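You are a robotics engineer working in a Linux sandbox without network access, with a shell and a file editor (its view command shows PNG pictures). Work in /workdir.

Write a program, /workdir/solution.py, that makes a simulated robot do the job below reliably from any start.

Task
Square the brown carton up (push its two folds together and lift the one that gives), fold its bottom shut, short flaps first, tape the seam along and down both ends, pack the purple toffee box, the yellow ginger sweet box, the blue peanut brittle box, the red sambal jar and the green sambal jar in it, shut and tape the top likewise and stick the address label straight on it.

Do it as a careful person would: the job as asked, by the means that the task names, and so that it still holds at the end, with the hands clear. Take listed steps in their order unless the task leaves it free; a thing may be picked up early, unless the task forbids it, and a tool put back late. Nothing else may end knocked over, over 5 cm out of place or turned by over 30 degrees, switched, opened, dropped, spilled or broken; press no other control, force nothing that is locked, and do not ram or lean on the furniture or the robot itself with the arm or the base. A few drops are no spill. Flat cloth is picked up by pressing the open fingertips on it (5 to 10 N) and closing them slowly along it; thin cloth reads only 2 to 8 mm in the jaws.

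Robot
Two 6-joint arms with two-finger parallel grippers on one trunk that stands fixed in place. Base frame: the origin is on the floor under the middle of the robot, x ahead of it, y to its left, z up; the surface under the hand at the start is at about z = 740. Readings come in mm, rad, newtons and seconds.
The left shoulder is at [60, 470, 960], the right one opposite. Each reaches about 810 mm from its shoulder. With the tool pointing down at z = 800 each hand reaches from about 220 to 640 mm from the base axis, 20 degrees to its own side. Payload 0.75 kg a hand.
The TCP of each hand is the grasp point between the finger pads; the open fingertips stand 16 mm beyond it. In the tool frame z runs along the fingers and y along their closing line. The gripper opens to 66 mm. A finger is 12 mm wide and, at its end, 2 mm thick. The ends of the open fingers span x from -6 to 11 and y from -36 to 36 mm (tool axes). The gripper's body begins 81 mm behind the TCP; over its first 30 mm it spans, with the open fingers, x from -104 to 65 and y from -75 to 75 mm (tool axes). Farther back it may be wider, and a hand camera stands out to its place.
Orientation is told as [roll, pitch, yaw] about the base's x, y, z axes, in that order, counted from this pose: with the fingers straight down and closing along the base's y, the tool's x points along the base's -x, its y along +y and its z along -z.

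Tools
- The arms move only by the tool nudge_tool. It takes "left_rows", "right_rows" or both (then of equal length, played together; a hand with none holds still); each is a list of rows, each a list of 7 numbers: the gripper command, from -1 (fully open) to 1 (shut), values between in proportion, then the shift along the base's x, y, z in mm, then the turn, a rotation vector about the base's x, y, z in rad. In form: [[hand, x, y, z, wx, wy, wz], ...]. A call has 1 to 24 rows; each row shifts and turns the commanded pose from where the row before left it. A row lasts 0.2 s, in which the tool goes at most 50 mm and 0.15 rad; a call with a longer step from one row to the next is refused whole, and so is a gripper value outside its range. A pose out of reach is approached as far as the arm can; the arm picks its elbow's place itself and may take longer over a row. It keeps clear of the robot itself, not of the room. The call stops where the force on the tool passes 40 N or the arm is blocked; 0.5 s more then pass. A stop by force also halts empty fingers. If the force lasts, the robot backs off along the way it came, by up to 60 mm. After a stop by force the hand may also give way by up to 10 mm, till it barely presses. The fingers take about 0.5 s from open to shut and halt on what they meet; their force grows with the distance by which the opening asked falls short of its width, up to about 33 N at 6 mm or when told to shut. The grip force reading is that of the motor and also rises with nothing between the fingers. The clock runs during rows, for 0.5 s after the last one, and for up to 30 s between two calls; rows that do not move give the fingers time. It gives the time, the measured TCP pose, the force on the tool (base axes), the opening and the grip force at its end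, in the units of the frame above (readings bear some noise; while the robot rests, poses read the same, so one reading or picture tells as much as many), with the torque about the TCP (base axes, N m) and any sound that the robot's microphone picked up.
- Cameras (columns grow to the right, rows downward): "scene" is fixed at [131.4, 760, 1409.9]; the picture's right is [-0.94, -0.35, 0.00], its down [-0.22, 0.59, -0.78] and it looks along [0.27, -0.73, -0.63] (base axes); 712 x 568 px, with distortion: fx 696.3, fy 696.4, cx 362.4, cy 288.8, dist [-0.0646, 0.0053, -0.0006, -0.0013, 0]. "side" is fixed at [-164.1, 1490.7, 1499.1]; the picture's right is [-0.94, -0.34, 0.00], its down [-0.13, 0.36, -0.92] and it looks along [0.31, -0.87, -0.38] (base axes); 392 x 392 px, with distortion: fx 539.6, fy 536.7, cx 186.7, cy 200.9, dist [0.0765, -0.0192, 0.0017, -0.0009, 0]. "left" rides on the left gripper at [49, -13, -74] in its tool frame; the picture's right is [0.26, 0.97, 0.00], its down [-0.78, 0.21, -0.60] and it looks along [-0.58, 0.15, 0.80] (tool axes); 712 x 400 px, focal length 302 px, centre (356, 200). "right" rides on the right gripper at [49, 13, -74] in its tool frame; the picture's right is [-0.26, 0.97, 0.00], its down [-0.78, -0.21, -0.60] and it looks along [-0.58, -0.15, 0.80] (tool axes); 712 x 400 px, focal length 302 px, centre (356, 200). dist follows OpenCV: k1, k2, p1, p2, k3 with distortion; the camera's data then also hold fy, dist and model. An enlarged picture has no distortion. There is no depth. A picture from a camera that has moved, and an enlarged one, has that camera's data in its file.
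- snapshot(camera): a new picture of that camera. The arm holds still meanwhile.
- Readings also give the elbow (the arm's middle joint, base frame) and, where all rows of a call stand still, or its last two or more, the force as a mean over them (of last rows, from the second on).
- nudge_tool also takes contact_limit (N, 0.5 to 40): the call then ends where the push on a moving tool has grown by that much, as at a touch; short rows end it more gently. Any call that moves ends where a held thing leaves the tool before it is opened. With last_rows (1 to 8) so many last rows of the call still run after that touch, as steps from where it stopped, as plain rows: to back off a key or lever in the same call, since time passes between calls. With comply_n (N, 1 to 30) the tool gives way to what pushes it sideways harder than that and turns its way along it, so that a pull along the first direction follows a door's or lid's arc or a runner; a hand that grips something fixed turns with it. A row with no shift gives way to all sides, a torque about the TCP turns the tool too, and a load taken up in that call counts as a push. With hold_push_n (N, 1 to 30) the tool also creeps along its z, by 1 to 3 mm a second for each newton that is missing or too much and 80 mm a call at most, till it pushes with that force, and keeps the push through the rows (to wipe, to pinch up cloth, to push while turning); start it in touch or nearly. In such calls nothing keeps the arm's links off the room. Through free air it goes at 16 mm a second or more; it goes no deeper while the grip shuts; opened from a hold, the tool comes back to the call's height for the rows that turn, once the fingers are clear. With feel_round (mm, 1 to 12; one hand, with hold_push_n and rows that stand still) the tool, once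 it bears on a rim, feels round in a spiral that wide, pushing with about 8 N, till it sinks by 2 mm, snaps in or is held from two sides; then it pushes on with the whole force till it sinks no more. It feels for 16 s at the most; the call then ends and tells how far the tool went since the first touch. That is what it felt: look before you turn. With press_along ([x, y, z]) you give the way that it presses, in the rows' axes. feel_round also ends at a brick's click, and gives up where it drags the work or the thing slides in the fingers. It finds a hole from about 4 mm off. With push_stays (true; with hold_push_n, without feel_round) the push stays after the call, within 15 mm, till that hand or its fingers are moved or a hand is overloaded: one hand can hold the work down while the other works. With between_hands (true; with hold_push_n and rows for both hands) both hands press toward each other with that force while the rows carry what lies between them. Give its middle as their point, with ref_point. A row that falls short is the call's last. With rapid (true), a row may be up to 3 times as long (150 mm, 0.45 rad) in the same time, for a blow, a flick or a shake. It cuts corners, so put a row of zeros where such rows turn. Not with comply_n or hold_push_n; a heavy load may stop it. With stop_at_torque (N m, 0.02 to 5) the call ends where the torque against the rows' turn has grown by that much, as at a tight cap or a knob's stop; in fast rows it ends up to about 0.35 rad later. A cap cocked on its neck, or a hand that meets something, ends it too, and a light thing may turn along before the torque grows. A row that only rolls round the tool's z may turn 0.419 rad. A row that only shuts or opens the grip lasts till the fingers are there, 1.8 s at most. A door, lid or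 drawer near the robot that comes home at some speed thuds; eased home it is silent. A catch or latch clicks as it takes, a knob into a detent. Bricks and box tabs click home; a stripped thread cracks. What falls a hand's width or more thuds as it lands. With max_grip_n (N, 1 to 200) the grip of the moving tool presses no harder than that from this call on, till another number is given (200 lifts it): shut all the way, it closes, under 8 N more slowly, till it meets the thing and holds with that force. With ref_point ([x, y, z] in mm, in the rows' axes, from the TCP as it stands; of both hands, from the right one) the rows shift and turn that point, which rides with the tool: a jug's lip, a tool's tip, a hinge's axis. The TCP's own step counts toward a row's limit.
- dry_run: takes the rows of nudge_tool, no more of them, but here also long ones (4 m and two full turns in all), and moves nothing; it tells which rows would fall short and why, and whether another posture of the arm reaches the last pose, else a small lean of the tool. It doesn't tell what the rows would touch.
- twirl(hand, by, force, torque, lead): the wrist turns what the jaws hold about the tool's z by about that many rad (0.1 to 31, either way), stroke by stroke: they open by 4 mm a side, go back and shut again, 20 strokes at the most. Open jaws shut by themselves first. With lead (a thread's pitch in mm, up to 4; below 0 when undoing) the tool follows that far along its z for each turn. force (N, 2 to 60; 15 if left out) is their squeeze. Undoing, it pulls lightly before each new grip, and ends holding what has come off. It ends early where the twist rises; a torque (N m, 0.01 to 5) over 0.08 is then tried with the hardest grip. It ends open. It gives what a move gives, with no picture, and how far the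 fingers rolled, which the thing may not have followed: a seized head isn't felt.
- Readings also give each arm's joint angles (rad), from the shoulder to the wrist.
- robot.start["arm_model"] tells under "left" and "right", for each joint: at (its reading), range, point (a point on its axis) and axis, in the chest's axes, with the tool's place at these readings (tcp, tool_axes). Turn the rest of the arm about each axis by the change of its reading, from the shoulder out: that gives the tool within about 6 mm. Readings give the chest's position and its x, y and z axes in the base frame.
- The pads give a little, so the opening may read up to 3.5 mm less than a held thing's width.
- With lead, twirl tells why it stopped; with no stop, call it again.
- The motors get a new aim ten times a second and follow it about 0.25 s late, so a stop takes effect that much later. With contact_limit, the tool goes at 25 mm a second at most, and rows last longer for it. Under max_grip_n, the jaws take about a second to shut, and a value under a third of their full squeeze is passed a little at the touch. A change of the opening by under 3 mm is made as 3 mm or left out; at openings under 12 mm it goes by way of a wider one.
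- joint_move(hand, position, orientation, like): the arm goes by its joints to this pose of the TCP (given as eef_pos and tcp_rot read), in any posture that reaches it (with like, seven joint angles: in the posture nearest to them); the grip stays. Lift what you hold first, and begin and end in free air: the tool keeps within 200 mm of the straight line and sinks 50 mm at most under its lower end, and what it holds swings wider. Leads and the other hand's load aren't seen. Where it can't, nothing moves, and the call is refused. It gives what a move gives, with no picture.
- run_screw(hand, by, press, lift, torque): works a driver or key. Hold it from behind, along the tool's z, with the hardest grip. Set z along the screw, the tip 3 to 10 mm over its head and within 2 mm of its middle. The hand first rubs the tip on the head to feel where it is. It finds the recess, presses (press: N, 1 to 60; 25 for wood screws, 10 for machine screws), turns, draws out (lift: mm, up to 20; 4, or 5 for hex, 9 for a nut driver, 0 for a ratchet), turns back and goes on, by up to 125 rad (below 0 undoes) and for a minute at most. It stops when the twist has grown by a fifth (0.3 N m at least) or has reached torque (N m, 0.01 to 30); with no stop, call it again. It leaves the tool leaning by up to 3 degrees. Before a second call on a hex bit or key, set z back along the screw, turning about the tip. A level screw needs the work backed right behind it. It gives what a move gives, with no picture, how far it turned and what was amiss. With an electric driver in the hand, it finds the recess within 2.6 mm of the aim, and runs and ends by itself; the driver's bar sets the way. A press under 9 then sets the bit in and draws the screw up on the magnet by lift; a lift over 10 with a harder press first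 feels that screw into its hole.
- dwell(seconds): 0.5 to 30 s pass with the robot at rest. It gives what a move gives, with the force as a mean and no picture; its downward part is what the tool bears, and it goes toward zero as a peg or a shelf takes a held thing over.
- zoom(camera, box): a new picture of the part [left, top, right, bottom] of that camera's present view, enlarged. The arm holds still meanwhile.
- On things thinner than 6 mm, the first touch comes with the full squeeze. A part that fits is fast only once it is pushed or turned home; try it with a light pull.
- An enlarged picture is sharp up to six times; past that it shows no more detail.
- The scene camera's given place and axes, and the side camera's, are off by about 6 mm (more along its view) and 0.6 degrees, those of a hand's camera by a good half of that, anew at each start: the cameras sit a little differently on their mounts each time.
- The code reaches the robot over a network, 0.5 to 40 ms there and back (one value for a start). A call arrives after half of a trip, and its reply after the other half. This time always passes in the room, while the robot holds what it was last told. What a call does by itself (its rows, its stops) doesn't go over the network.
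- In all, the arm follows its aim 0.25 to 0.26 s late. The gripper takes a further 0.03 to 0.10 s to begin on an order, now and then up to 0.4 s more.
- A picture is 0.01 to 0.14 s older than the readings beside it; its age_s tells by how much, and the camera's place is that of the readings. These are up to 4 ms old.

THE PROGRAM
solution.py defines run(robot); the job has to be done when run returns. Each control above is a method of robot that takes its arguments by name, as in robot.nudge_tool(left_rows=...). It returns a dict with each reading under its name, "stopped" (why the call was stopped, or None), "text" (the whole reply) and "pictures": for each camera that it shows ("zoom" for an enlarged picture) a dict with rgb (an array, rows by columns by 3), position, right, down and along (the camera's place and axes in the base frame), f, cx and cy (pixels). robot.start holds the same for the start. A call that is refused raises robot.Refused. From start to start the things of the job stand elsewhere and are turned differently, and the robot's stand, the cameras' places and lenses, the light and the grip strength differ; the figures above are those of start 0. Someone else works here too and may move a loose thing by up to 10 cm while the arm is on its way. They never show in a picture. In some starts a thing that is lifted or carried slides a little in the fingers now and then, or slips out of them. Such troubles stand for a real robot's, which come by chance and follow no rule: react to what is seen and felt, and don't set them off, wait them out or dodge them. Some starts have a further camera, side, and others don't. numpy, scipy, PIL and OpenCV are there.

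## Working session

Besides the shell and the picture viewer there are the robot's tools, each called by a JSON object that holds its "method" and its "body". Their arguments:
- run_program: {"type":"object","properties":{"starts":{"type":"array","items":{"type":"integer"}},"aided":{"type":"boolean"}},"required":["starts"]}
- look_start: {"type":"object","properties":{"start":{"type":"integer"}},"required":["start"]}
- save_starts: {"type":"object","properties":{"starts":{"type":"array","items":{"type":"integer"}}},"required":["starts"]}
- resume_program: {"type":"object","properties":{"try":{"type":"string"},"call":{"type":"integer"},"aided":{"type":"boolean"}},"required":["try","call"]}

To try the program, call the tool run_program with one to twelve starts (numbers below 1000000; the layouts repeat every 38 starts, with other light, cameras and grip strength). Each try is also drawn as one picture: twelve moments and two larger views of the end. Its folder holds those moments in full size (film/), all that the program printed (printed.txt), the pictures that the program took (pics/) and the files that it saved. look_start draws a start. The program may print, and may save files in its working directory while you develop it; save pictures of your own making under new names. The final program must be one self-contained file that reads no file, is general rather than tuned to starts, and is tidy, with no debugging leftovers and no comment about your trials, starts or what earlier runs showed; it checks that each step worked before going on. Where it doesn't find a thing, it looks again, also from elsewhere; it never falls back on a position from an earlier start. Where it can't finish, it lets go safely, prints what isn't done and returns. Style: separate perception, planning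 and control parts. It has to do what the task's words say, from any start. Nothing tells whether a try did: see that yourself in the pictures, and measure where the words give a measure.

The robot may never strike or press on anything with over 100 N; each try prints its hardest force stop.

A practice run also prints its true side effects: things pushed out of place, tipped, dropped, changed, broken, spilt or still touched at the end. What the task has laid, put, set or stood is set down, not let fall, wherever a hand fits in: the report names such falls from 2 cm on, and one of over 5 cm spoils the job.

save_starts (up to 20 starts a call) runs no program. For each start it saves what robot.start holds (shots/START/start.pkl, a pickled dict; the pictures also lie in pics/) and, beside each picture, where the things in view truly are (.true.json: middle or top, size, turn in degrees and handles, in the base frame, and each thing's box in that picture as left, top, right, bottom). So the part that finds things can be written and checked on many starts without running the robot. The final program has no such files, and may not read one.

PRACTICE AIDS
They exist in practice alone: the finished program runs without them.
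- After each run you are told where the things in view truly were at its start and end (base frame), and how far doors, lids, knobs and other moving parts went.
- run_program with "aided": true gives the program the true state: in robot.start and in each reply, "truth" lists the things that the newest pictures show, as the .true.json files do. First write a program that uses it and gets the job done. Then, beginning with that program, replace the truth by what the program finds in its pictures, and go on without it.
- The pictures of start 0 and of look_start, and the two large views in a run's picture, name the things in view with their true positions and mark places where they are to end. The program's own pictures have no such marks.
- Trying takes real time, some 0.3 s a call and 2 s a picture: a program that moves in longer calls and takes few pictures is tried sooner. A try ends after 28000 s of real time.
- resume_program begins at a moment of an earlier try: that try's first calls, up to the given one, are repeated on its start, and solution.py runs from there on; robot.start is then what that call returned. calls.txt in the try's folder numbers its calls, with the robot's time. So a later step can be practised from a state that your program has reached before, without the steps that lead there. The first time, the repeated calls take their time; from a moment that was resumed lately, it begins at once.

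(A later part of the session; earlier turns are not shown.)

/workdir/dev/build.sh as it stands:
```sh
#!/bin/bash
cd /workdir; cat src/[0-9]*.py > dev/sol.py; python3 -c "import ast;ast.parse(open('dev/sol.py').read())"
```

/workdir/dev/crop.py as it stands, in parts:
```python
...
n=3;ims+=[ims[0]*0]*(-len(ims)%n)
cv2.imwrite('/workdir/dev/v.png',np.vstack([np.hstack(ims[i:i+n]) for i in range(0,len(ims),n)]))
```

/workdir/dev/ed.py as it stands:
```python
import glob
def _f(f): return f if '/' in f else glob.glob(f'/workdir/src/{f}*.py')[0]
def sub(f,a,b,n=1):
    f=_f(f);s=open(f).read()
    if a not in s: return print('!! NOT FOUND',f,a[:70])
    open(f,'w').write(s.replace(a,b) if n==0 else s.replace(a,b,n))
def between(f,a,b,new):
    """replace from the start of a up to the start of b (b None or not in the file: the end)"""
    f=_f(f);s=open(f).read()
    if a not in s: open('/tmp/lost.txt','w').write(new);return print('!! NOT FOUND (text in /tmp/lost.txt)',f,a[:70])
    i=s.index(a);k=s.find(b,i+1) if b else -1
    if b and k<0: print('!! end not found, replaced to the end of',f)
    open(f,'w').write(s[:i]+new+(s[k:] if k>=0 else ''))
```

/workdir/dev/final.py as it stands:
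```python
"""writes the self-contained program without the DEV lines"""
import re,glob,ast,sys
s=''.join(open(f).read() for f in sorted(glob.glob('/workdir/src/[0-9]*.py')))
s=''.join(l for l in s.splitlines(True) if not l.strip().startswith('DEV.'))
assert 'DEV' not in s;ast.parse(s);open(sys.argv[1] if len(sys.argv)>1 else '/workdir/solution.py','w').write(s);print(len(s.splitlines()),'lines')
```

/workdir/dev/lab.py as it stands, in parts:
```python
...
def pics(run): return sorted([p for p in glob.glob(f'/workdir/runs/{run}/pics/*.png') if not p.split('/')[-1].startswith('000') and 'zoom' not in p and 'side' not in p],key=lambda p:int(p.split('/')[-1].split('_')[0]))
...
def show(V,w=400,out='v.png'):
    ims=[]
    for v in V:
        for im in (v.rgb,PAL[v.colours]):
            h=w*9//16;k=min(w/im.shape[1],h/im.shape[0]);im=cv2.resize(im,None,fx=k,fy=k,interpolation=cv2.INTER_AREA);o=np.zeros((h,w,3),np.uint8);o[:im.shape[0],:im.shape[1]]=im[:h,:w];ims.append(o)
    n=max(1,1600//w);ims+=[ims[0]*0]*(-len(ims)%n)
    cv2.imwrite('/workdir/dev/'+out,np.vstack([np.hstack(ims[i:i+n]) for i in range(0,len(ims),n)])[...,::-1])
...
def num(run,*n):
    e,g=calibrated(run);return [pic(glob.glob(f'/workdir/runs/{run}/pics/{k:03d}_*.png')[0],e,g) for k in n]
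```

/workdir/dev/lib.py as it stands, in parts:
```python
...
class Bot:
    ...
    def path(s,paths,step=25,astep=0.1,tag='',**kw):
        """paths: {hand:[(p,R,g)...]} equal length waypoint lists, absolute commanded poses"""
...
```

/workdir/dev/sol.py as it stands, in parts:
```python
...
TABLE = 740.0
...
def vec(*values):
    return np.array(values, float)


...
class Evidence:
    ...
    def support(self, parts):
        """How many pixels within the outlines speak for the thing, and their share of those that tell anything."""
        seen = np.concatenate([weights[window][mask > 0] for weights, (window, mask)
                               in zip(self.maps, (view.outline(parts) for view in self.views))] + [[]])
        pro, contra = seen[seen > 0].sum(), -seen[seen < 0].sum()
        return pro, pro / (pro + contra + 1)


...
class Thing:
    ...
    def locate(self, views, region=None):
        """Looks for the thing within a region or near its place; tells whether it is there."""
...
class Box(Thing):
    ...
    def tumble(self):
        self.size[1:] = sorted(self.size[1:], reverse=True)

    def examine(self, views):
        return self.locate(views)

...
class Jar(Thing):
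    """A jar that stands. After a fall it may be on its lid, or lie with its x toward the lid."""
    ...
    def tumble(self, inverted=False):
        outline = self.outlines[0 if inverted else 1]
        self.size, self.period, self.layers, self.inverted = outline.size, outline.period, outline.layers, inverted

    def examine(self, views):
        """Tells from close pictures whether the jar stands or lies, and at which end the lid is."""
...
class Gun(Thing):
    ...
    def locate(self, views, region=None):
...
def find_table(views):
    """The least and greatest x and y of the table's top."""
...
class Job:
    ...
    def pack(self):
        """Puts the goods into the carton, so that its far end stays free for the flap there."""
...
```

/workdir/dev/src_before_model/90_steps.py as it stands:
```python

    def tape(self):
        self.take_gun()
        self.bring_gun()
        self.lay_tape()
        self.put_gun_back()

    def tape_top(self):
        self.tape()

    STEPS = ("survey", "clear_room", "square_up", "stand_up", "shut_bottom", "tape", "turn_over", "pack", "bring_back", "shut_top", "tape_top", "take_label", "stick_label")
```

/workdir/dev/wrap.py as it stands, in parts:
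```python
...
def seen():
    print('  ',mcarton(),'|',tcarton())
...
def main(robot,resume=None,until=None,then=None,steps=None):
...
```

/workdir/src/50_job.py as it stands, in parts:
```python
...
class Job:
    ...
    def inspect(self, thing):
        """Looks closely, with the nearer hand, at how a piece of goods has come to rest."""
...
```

```bash
cd /workdir; sed -n 1,80p src/20_perception.py; cat src/90_steps.py
```

```text
# ======================================================================================================
# Perception
# ======================================================================================================

COLOURS = ("dark", "other", "cloth", "card", "white", "purple", "yellow", "blue", "red", "green", "orange")
DARK, OTHER, CLOTH, CARD, WHITE, PURPLE, YELLOW, BLUE, RED, GREEN, ORANGE = range(len(COLOURS))


def hues(rgb, blur=0.7):
    """Hue in degrees, strength and value up to 255."""
    hue, strength, value = cv2.split(cv2.cvtColor(cv2.GaussianBlur(rgb.astype(np.float32), (0, 0), blur), cv2.COLOR_RGB2HSV))
    return hue, strength * 255, value


def white_balance(views):
    """Gains for red, green and blue that make the robot's black about neutral and give brown card its usual hue."""
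    pixels = np.vstack([cv2.blur(view.rgb, (5, 5))[::3, ::3].reshape(-1, 3) for view in views]) + 0.5
    ratios = pixels / pixels[:, 1:2]
    black = (pixels.min(axis=1) > 0.7 * pixels.max(axis=1)) & (pixels[:, 1] > 25) & (pixels[:, 1] < 80)
    gains = np.median(ratios[black], axis=0) ** -0.55 if black.sum() > 300 else np.ones(3)
    hue, strength, value = (part.ravel() for part in hues((pixels * gains)[:, None], 0.01))
    card = (hue > 24) & (hue < 48) & (strength > 70) & (strength < 165) & (value > 80) & (value < 245)
    if card.sum() > 300:
        red, _, blue = np.median(ratios[card], axis=0) * gains
        gains[0] *= np.clip((blue + (1 - blue) * 60 / 35) / red, 0.95, 1.05)
    return gains


def sort_colours(rgb):
    """The colour class of each pixel. DARK is the robot or deep shade, CLOTH the table's top."""
    hue, strength, value = hues(rgb)
    bluish = (hue > 180) & (hue < 240) & (strength > 30)
    lit = bluish & (value > 110)
    usual_hue, usual = (np.median(hue[lit]), np.median(strength[lit])) if lit.sum() > 20000 else (206, 100)
    classes = [(DARK, (value < 42) | (value < 120) & (strength * value < 22 * 255)),
               (BLUE, bluish & (hue > usual_hue + 3) & (strength > usual + 15)
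                & (5 * (hue - usual_hue) + strength - usual > 75)),
               (CLOTH, bluish),
               (WHITE, (strength < 42) & (value > 140)),
               (PURPLE, (hue >= 250) & (hue < 320) & (strength > 45)),
               (GREEN, (hue >= 68) & (hue < 160) & (strength > 65)),
               (YELLOW, (hue > 42) & (hue < 68) & (strength > 80)),
               (RED, ((hue > 345) | (hue < 9)) & (strength > 120)),
               (ORANGE, (hue > 22) & (hue <= 42) & (strength > 172)),
               (CARD, (hue > 23) & (hue <= 42) & (strength > 66))]
    return np.select([where for _, where in classes], [name for name, _ in classes], OTHER).astype(np.uint8)


class View:
    """A picture without distortion, and the place of its camera."""

    def __init__(self, picture, source, arm=None, gains=1.0):
        self.source, self.q = source, None if arm is None else arm.q.copy()
        self.rgb = np.ascontiguousarray(picture["rgb"], np.uint8)
        self.focal = vec(picture["f"], picture.get("fy") or picture["f"])
        self.centre = vec(picture["cx"], picture["cy"]) - 0.5
        if picture.get("dist") is not None:
            lens = np.array([[self.focal[0], 0, self.centre[0]], [0, self.focal[1], self.centre[1]], [0, 0, 1]])
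            self.rgb = cv2.undistort(self.rgb, lens, np.asarray(picture["dist"], float))
        axes = np.column_stack([picture["right"], picture["down"], picture["along"]])
        self.told = np.asarray(picture["position"], float), Rotation.from_matrix(axes).as_matrix()
        self.place, self.axes = self.told
        self.colours = sort_colours(self.rgb * gains)

    def corrected(self, errors, arm=None):
        """The camera's pose, given its errors: shift and turn on its mount, then the zeros of the arm's joints."""
        place, axes = self.told
        if arm is not None:
            read, true = arm.read_pose(self.q), arm.read_pose(self.q + errors[6:])
            change = true[1] @ read[1].T
            place, axes = true[0] + change @ (place - read[0]), change @ axes
        return place + axes @ errors[:3], axes @ rot(errors[3:6])

    def project(self, points):
        """Pixels and depths of points."""
        local = (points - self.place) @ self.axes
        return self.centre + self.focal * local[..., :2] / np.maximum(local[..., 2:], 1.0), local[..., 2]

    def colours_at(self, points):
        """The colour class that is seen toward each point; DARK outside the picture."""

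    def tape(self):
        """Tapes the seam that is up, and goes over it again while some of it is seen to be bare."""
        bare = [-1, 0, 1]
        for attempt in range(3):
            if attempt:
                self.anchor()
            self.use_gun(bare)
            bare = self.see_tape()
            if not bare:
                return
        raise Trouble("the tape does not cover the seam and both ends")

    def tape_top(self):
        """Tapes the top, and takes the tape gun back to its own place if it had to be shifted."""
        self.tape()
        with contextlib.suppress(Trouble):
            self.draw_gun_to(*self.gun_home)

    def give_up(self):
        """Puts what the hands hold back where they took it, and takes them clear."""
        rig = self.rig
        for arm in rig.arms:
            with contextlib.suppress(Trouble):
                rig.regain(arm)
                if arm.source:
                    rig.line({arm: shifted(arm.aim, Z * 60)}, 15)
                    way = [(0, [shifted(arm.source, Z * 70), arm.source], None)]
                    rig.go(arm, best_way(arm, way)[2], self.place.obstacles(), 10, CARRYING_PACE)
                    rig.line({arm: arm.source}, 10)
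                    arm.unload()
                    rig.set_fingers({arm: 66})
                rig.line({arm: shifted(arm.aim, Z * 70 - arm.aim[1][:, 2] * 30)}, 15)
        if self.work is not None:
            self.watch()


STEPS = [(Job.survey, "find the things"),
         (Job.clear_room, "clear the place of work"),
         (Job.square_up, "square the carton up"),
         (Job.stand_up, "stand it bottom up"),
         (Job.shut_bottom, "fold the bottom shut"),
         (Job.tape, "tape the bottom"),
         (Job.turn_over, "turn the carton over"),
         (Job.pack, "pack the goods"),
         (Job.bring_back, "bring the carton within reach of both hands"),
         (Job.shut_top, "fold the top shut"),
         (Job.tape_top, "tape the top"),
         (Job.label, "stick the label on")]


def run(robot):
    job = Job(robot)
    for k, (step, _) in enumerate(STEPS):
        try:
            step(job)
        except Exception as trouble:
            print("Stopped:", trouble)
            print("Not done:", "; ".join(words for _, words in STEPS[k:]))
            with contextlib.suppress(Trouble, robot.Refused):
                job.give_up()
            return
    print("The carton is packed, taped and labelled.")
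```

```bash
cd /workdir/dev; cat > /tmp/e.py <<'EOF'
from ed import *
sub('22','''        """How many pixels within the outlines speak for the thing, and their share of those that tell anything."""''',
'''        """How many pixels within the outlines speak clearly for the thing, and the share of the evidence that is for it."""''')
sub('22','return pro, pro / (pro + contra + 1)','return seen[seen > 0.4].sum(), pro / (pro + contra + 1)')
EOF
PYTHONPATH=.:$PYTHONPATH python3 /tmp/e.py; cd ..; bash dev/build.sh; cd dev; cat > ta.py <<'EOF'
from lab import *
sol.DEV=sys.modules['wrap']
import os
print([p.split('/')[-1] for p in pics('130_start83')][-14:])
V=num('130_start83',416,417)
S=num('130_start83',*[int(p.split('/')[-1].split('_')[0]) for p in pics('130_start83')[:27]])
table=find_table(S);print(table)
j=Jar('green sambal jar');j.table=table;j.place=vec(297,266,TABLE);j.tumble()
print(j.examine(V),j.place,j.found,j.lies,j.inverted)
j.tumble();print(j.locate(V,table),j.place,j.found)
print(j.examine(V),j.place,j.found,j.lies,j.inverted)
show(V,780)
EOF
python3 ta.py
```

```text
['401_left.png', '403_left.png', '416_left.png', '417_scene.png', '420_left.png', '421_scene.png', '424_left.png', '425_scene.png', '428_left.png', '429_scene.png', '432_left.png', '433_scene.png', '436_left.png', '437_scene.png']
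(array([ 235., -820.]), array([935., 530.]))
   outlines [(3704, array([450., 240., 740.]), 0, array([3974. ,    0.9])), (3683, array([456., 241., 740.]), 12, array([3916. ,    0.9]))]
   base 71.18 139.77 7.89
True [450.3 239.7 740. ] (3974, 0.92) False True
True [456.5 240.3 740. ] (3912, 0.93)
   outlines [(3705, array([450., 240., 740.]), 0, array([3974. ,    0.9])), (3685, array([456., 240., 740.]), 15, array([3893. ,    0.9]))]
   base 71.16 139.73 7.89
True [450.3 239.7 740. ] (3974, 0.92) False True
```

```bash
cd /workdir/dev; cat > ta.py <<'EOF'
from lab import *
sol.DEV=sys.modules['wrap']
V=num('130_start83',416,417)
table=(vec(235,-820),vec(935,530))
for p in ((250,266),(240,400),(297,300),(280,450)):
    j=Jar('green sambal jar');j.table=table;j.place=vec(*p,TABLE);j.tumble()
    print(p,j.examine(V),j.place,j.found,j.lies,j.inverted)
EOF
python3 ta.py; grep -n "" ../runs/131_start66/calls.txt | tail -3
cd /workdir; cat > solution.py <<'EOF'
import sys,os;sys.path.insert(0,'/workdir/dev')
from wrap import *
def go(job):
    for c in ('red','green'):
        t=job.place.piece[c];job.inspect(t);print(c,t.place,t.lies,t.inverted)
    job.pack()
    for c in ('red','green'): print(TRUTH[job.place.piece[c].name])
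def run(robot):
    main(robot,resume='131_start66:then',steps=[],then=go)
EOF
```

```text
   outlines [(0, array([250., 266., 740.]), 0, array([0., 1.])), (0, array([250., 266., 740.]), 0, array([0., 1.]))]
(250, 266) False [250. 266. 740.] (0, 1.0) True False
   outlines [(0, array([240., 400., 740.]), 0, array([0., 1.])), (0, array([240., 400., 740.]), 0, array([0., 1.]))]
(240, 400) False [240. 400. 740.] (0, 0.99) True False
   outlines [(3704, array([450., 240., 740.]), 0, array([3974. ,    0.9])), (3683, array([456., 240., 740.]), 12, array([3914. ,    0.9]))]
   base 71.19 139.77 7.91
(297, 300) True [450.3 239.7 740. ] (3974, 0.92) False True
   outlines [(0, array([280., 450., 740.]), 0, array([0. , 0.9])), (0, array([280., 450., 740.]), 0, array([0., 1.]))]
(280, 450) False [280. 450. 740.] (0, 0.99) True False
489:489 656.8 s dwell
490:490 656.8 s snapshot
491:491 656.8 s snapshot
```

{"method": "resume_program", "body": {"try": "131_start66", "call": 491, "aided": true}}

```text
start 66: the program ran to its end; ended at 945 s after 188 calls; force stops 0; side effects: none; picture: runs/132_start66/film.png
truly, at the start (base frame, mm): brown carton middle [413.0, -22.0, 742.0], turned -115.0 degrees; purple toffee box middle [336.0, 275.0, 756.0], turned 43.0 degrees; brown carton inside top [373.0, -3.0, 828.0], turned -115.0 degrees; yellow ginger sweet box middle [448.0, 199.0, 755.0], turned 101.0 degrees; blue peanut brittle box middle [550.0, 191.0, 757.0], turned 31.0 degrees; red sambal jar middle [248.0, 124.0, 770.0], turned 65.0 degrees; green sambal jar middle [537.0, 334.0, 770.0], turned -101.0 degrees; address label middle [673.0, -350.0, 815.0], turned -116.0 degrees; brown carton front bottom flap middle [328.0, 17.0, 742.0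], turned to 0.0 degrees (shut 90.0, open 0.0); brown carton left bottom flap middle [346.0, 47.0, 749.0], turned to 0.0 degrees (shut 90.0, open 0.0); brown carton left wall middle [428.0, 10.0, 749.0], turned to 2.0 degrees (shut 90.0, open 0.0); brown carton back bottom flap middle [257.0, -137.0, 752.0], turned to 0.0 degrees (shut 90.0, open 0.0); brown carton back wall middle [343.0, -176.0, 752.0], turned to 178.0 degrees (shut 90.0, open 0.0); brown carton right bottom flap middle [246.0, -171.0, 745.0], turned to -0.0 degrees (shut 90.0, open 0.0); brown carton front top flap middle [498.0, -61.0, 742.0], turned to 0.0 degrees (shut 90.0, open 0.0); brown carton left top flap middle [510.0, -27.0, 749.0], turned to 0.0 degrees (shut 90.0, open 0.0)
truly, at the end (base frame, mm): brown carton middle [363.0, -14.0, 792.0], turned -180.0 degrees; purple toffee box middle [356.0, 112.0, 763.0], turned -180.0 degrees; brown carton inside top [363.0, 73.0, 748.0], turned -180.0 degrees; yellow ginger sweet box middle [343.0, 117.0, 794.0], turned -179.0 degrees; blue peanut brittle box middle [358.0, 28.0, 765.0], turned -1.0 degrees; red sambal jar middle [270.0, 127.0, 777.0], turned 134.0 degrees; green sambal jar middle [273.0, 37.0, 777.0], turned 115.0 degrees; address label middle [673.0, -350.0, 815.0], turned -116.0 degrees; brown carton back top flap middle [356.0, 160.0, 886.0], turned to -0.4 degrees (shut 90.0, open 0.0); brown carton right top flap middle [238.0, 72.0, 882.0], turned to 0.0 degrees (shut 90.0, open 0.0); brown carton front top flap middle [363.0, -13.0, 886.0], turned to 0.8 degrees (shut 90.0, open 0.0); brown carton left top flap middle [482.0, 73.0, 882.0], turned to -0.0 degrees (shut 90.0, open 0.0); brown carton back wall middle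 [356.0, 160.0, 792.0], turned to 92.3 degrees (shut 90.0, open 0.0); brown carton right wall middle [238.0, 73.0, 792.0], turned to 87.7 degrees (shut 90.0, open 0.0); brown carton left wall middle [482.0, 73.0, 792.0], turned to 87.7 degrees (shut 90.0, open 0.0); brown carton back bottom flap middle [357.0, 116.0, 742.0], turned to 90.2 degrees (shut 90.0, open 0.0)
truly, parts that move: brown carton front bottom flap turns from 90 (shut) to 0 (open) degrees: 0 at the start, 0 to 90.2 on the way, 90.2 at the end; brown carton left bottom flap turns from 90 (shut) to 0 (open) degrees: 0 at the start, 0 to 90 on the way, 89.9 at the end; brown carton left wall turns from 90 (shut) to 0 (open) degrees: 2 at the start, 2 to 87.7 on the way, 87.7 at the end; brown carton back bottom flap turns from 90 (shut) to 0 (open) degrees: 0 at the start, 0 to 90.2 on the way, 90.2 at the end; brown carton back wall turns from 90 (shut) to 0 (open) degrees: 178 at the start, 92.3 to 178 on the way, 92.3 at the end; brown carton right bottom flap turns from 90 (shut) to 0 (open) degrees: -0 at the start, -0 to 90 on the way, 89.9 at the end; brown carton front top flap turns from 90 (shut) to 0 (open) degrees: 0 at the start, 0 to 0.8 on the way, 0.8 at the end; brown carton left top flap turns from 90 (shut) to 0 (open) degrees: 0 at the start, 0 to 0 on the way, -0 at the end
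```

```bash
cd /workdir; cat runs/132_start66/log.txt | cut -c1-260
```

```text
   outlines [(5362, array([341., 492., 740.]), 0, array([5423.,    1.])), (3926, array([336., 495., 740.]), 31, array([5268. ,    0.8]))]
   base 6.62 184.35 24.91
  seen red sambal jar (array([340.9, 491.8, 740. ]), array([51., 51., 60.]), 0) [336.0, 493.0, 770.0] 29.0 180 True
red [340.9 491.8 740. ] False True
   outlines [(6025, array([532., 336., 740.]), 0, array([6126.,    1.])), (4282, array([536., 343., 740.]), -72, array([5828. ,    0.8]))]
   base 79.48 124.05 25.58
  seen green sambal jar (array([531.9, 336. , 740. ]), array([51., 51., 60.]), 0) [526.0, 336.0, 770.0] -171.0 180 True
green [531.9 336.  740. ] False True
   outlines [(5058, array([352., 492., 740.]), 0, array([5610. ,    0.9])), (6496, array([358., 491., 740.]), 91, array([6367.,    1.]))]
   glow [[267, 0], [126, 0]] 270.65
  seen red sambal jar (array([357.7, 491.2, 740. ]), array([60., 51., 51.]), 271) [352.0, 494.0, 765.0] 1.0 89 True
   outlines [(6066, array([356., 490., 740.]), 0, array([6134.,    1.])), (4603, array([359., 483., 740.]), 60, array([5663. ,    0.8]))]
   base 2.48 243.54 1.53
  seen red sambal jar (array([354.9, 492.3, 740. ]), array([51., 51., 60.]), 0) [350.0, 493.0, 770.0] 44.0 0 True
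  red  low L[-88  33  11]m[-1  0  0]F[0 0 0] w49 [-85  36   8] 139.0 23  T[363, -14, 792] -180/90
  red  at L[-97  37  -8]m[-1  0 -3]F[ 2 -2  7] w49 [-93  40 -11] 138.0 21  T[363, -14, 792] -180/90
   holds 2513
   outlines [(3572, array([532., 339., 740.]), 0, array([3288. ,    0.9])), (5506, array([534., 340., 740.]), -89, array([4694.,    1.]))]
   glow [[154, 18], [58, 0]] 90.68
  seen green sambal jar (array([534.4, 339.6, 740. ]), array([60., 51., 51.]), 91) [528.0, 339.0, 765.0] -1.0 89 True
   outlines [(6384, array([534., 341., 740.]), 0, array([6381.,    1.])), (4725, array([537., 347., 740.]), -58, array([6040. ,    0.8]))]
   base 121.94 195.65 1.83
  seen green sambal jar (array([533.7, 340.4, 740. ]), array([51., 51., 60.]), 0) [528.0, 340.0, 770.0] -107.0 0 True
  gree low L[-85 -34  10]m[-1  0  0]F[0 0 0] w49 [-85 -30  14] 121.0 22  T[363, -14, 792] -180/90
  gree at L[-93 -38 -12]m[-1  0  0]F[1 0 0] w49 [-93 -34  -9] 121.0 22  T[363, -14, 792] -180/90
   holds 2439
  [616] stopped in row 5 (left hand): the held thing left the tool; the commanded pose is now the measured one 
  SLIP purple toffee box [283.7 349.2 876.3] [272.0, 359.0, 756.0] 90.0 0 True
  seen purple toffee box (array([279. , 357.4, 740. ]), array([105.,  48.,  32.]), 90) [272.0, 359.0, 756.0] 90.0 0 True
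  purp low L[ 13  32 -10]m[-1  0 -1]F[ 0 -1 -1] w47 [ 3 30 -2] -179.0 19  T[363, -14, 792] -180/90
  purp at L[  2  35 -33]m[-2 -2 -1]F[ 2 -1  3] w47 [ -7  33 -24] -179.0 19  T[363, -14, 792] -180/90
   holds 2447
  blue low L[ 14 -42  -8]m[ 0  0 -3]F[ 0 -1  1] w44 [  6 -34   3] 1.0 24  T[363, -14, 792] -180/90
  blue at L[  1 -47 -33]m[1 1 0]F[ 0 -1  1] w44 [ -7 -41 -21] 1.0 24  T[363, -14, 792] -180/90
   holds 1953
  yell low L[-14  38  23]m[-1  0  0]F[0 0 1] w49 [-18  36  31] -179.0 22  T[363, -14, 792] -180/90
  yell at L[-17  41   1]m[2 2 0]F[0 0 0] w49 [-21  39   9] -180.0 22  T[363, -14, 792] -180/90
   holds 2990
{'name': 'red sambal jar', 'centre': [270.0, 127.0, 777.0], 'size': [51.0, 51.0, 60.0], 'yaw': 134.0, 'tilt': 0, 'foot_top_z': [747.0, 807.0]}
{'name': 'green sambal jar', 'centre': [273.0, 37.0, 777.0], 'size': [51.0, 51.0, 60.0], 'yaw': 115.0, 'tilt': 0, 'foot_top_z': [747.0, 807.0]}
== then 679
```

```bash
cd /workdir; python3 dev/final.py; python3 dev/unused.py; wc -l solution.py; cp solution.py dev/cand3.py; ls runs/130_start76; ls runs/130_start76/film; cat runs/130_start76/printed.txt; python3 -c "
from PIL import Image;print(Image.open('runs/130_start76/film.png').size)
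import glob
for f in sorted(glob.glob('runs/130_start76/film/*')): print(f, Image.open(f).size if f.endswith('png') or f.endswith('jpg') else '')"
```

```text
2837 lines
unused []
undefined set()
attr never read set()
longest 148
2837 solution.py
calls.txt
film
film.png
pics
printed.txt
solution.py
00_0s.png
01_87s.png
02_137s.png
03_266s.png
04_381s.png
05_544s.png
06_642s.png
07_822s.png
08_965s.png
09_1101s.png
10_1120s.png
11_1187s.png
The carton is packed, taped and labelled.
(1280, 1000)
runs/130_start76/film/00_0s.png (640, 400)
runs/130_start76/film/01_87s.png (640, 400)
runs/130_start76/film/02_137s.png (640, 400)
runs/130_start76/film/03_266s.png (640, 400)
runs/130_start76/film/04_381s.png (640, 400)
runs/130_start76/film/05_544s.png (640, 400)
runs/130_start76/film/06_642s.png (640, 400)
runs/130_start76/film/07_822s.png (640, 400)
runs/130_start76/film/08_965s.png (640, 400)
runs/130_start76/film/09_1101s.png (640, 400)
runs/130_start76/film/10_1120s.png (640, 400)
runs/130_start76/film/11_1187s.png (640, 400)
```

View /workdir/runs/130_start76/film.png

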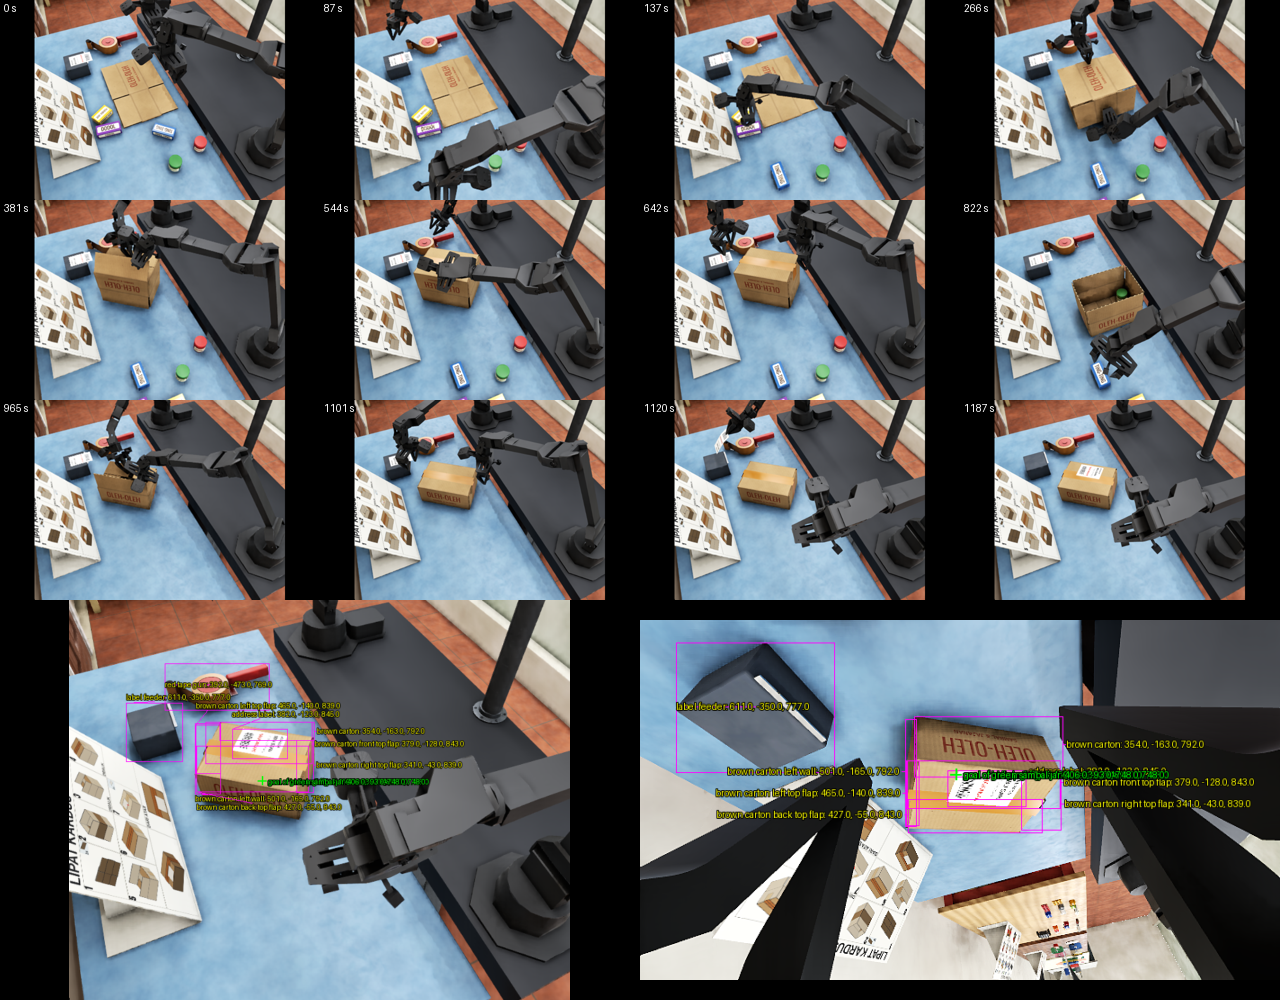

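```bash
cd /workdir; ls runs/130_start76/pics | grep png | sort -n | tail -22 | tr '\n' ' '; cat src/62_label.py; grep -n "def see_tape" -A42 src/56_tape.py
```

```text
608_right.png 620_scene.png 621_left.png 622_right.png 624_right.png 625_scene.png 635_scene.png 636_left.png 637_right.png 689_scene.png 690_left.png 691_right.png 695_right.png 696_scene.png 702_scene.png 703_left.png 704_right.png 705_scene.png 706_left.png 707_right.png 740_right.png 741_scene.png 
    def take_label(self):
        """Pinches the end of the label that sticks out and peels it off the feeder."""
        rig, right, place, label = self.rig, self.right, self.place, self.place.label
        self.watch(self.left)
        for _ in range(3):
            self.see_label()
            right.open_to(40)
            onward = place.behind_label()
            (_, at), self.label_hand, q = best_way(right, label_ways(place), place.obstacles(label), 40)
            rig.go(right, q, place.obstacles(), 15)
            rig.settle(right, within=2.5, tries=3)
            rig.line({right: at}, 12)
            rig.settle(right, within=2, tries=2)
            rig.set_fingers({right: 0})
            rig.follow({right: [shifted(at, Z * up + onward * on) for up, on in ((20, 0), (45, 5), (80, 5), (130, -20))]}, 10)
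            DEV.lb('up')
            if not lies_in_feeder(label, self.eyes.look_all()):
                right.hold(self.label_hand.load())
                right.source = at
                return
        raise Trouble("the label could not be taken")

    def stick_label(self):
        """Lays the label on the top beside the seam; the left hand holds it down while the right one lets go."""
        rig, left, right, carton = self.rig, self.left, self.right, self.see_carton()
        s, n = carton.axes[:, 0], carton.axes[:, 1]

        def spot(along, up=0.0):
            return placed(carton.at(along, -42, HALF_HEIGHT + BOARD + up), frame(-Z - n * 0.5 + s * 0.45, y=n), TIP)

        above, near, *arc = self.label_hand.laying(carton.at(-57, -42, HALF_HEIGHT + BOARD), -s)
        rig.go(right, best_way(right, [(0, [above] + arc, None)])[2], self.place.obstacles(), 20, 30)
        rig.line({right: near})
        rig.settle(right, within=2, tries=3)
        rig.follow({right: arc[:3]}, 6)
        rig.follow({right: arc[3:]}, 6)
        DEV.lb('flat')
        right.unload()
        left.open_to(0)
        rig.go(left, best_way(left, [(0, [spot(-45, 30)], None)])[2], self.place.obstacles(), 15)
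        rig.line({left: spot(-45, 8)})
        rig.settle(left, within=3, tries=1)
        for along in (-45, -25, -5):
            rig.follow({left: [spot(along, 7)]}, 10, learn=False)
            rig.follow({left: [spot(along)]}, 8, brace={left: -Z * 11}, learn=False)
            if along < -5:
                rig.follow({left: [spot(along, 7)]}, 10, learn=False)
        rig.set_fingers({right: 14})
        for back in (10, 25, 50):
            rig.follow({right: [shifted(arc[-1], s * back + Z * 3)]}, 6)
        rig.line({left: shifted(left.aim, Z * 70 - s * 40)})
        right.open_to(0)
        for along in (46, 28, 10):
            at = self.label_hand.pose(carton.at(along, -42, HALF_HEIGHT + BOARD), -s, 12)
            rig.follow({right: [shifted(right.aim, Z * 20), shifted(at, Z * 20), shifted(at, Z * 5)]}, 10, learn=False)
            rig.follow({right: [at]}, 8, brace={right: -Z * 11}, learn=False)
        rig.line({right: shifted(right.aim, Z * 60)})

    def label(self):
        """Sticks the label on, and looks whether it lies straight on the carton's top."""
        for _ in range(2):
            self.take_label()
            self.stick_label()
            self.watch(self.left)
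            carton, stuck = self.place.carton, make_label()
            stuck.place, stuck.yaw = carton.at(0, -42, TOP), carton.yaw + np.pi / 2
            stuck.level = stuck.place[2] - stuck.size[2]
            found = stuck.locate(self.look_down(self.right, stuck.place), (carton.centre[:2] - 110, carton.centre[:2] + 110))
            DEV.say('stuck', found, stuck.found, (stuck.place - carton.centre) @ carton.axes, wrap(stuck.yaw - carton.yaw, np.pi / 2) / DEG)
            self.watch()
            DEV.lb('end')
            if found and abs(wrap(stuck.yaw - carton.yaw, np.pi / 2)) < 10 * DEG:
                return
            if found or not lies_in_feeder(self.place.label, self.look_down(self.right, self.place.label.place + Z * 75)):
                break
        raise Trouble("the label is not seen to lie straight on the carton")
158:    def see_tape(self):
159-        """The faces on which tape is missing."""
160-        rig, carton, obstacles = self.rig, self.place.carton, self.place.obstacles()
161-        for arm, end in ((self.left, -1), (self.right, 1)):
162-            arm.open_to(66)
163-            rig.go(arm, best_way(arm, end_viewing_ways(arm, carton, end), obstacles, wanted=25)[2], obstacles, 20)
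164-        rig.wait(0.5)
165-        views = self.eyes.look_all()
166-        return self.see_carton(views=views).bare_faces(*views[1:])
```

```bash
cd /workdir/dev; cat > ends.py <<'EOF'
"""ends.py RUN s1 s2 ...: per start the two end views of the top's tape check and the label check"""
import sys,glob,cv2,numpy as np
run=sys.argv[1];rows=[]
for s in sys.argv[2:]:
    P=sorted([p for p in glob.glob(f'/workdir/runs/{run}_start{s}/pics/*.png')],key=lambda p:int(p.split('/')[-1].split('_')[0]))
    N=[(int(p.split('/')[-1].split('_')[0]),p[:-4].split('_')[-1],p) for p in P]
    tri=[i for i in range(len(N)-2) if [n[1] for n in N[i:i+3]]==['scene','left','right'] and N[i+2][0]==N[i][0]+2]
    lab=[i for i in range(len(N)-1) if [n[1] for n in N[i:i+2]]==['right','scene'] and N[i+1][0]==N[i][0]+1 and i not in [t+2 for t in tri]]
    t=[i for i in tri if i<lab[-2]][-1]
    ims=[cv2.imread(N[t+1][2]),cv2.imread(N[t+2][2]),cv2.imread(N[lab[-1]][2])]
    ims=[cv2.resize(i[20:330,120:590],None,fx=0.62,fy=0.62,interpolation=cv2.INTER_AREA) for i in ims]
    r=np.hstack(ims);cv2.putText(r,s,(4,22),0,0.8,(0,255,255),2);rows.append(r)
if len(rows)%2: rows.append(rows[0]*0)
cv2.imwrite('/workdir/dev/v.png',np.vstack([np.hstack(rows[i:i+2]) for i in range(0,len(rows),2)]))
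EOF
python3 ends.py 130 76 77 78 79 80 81 82 84 85 86 87
```

```text
(no output)
```

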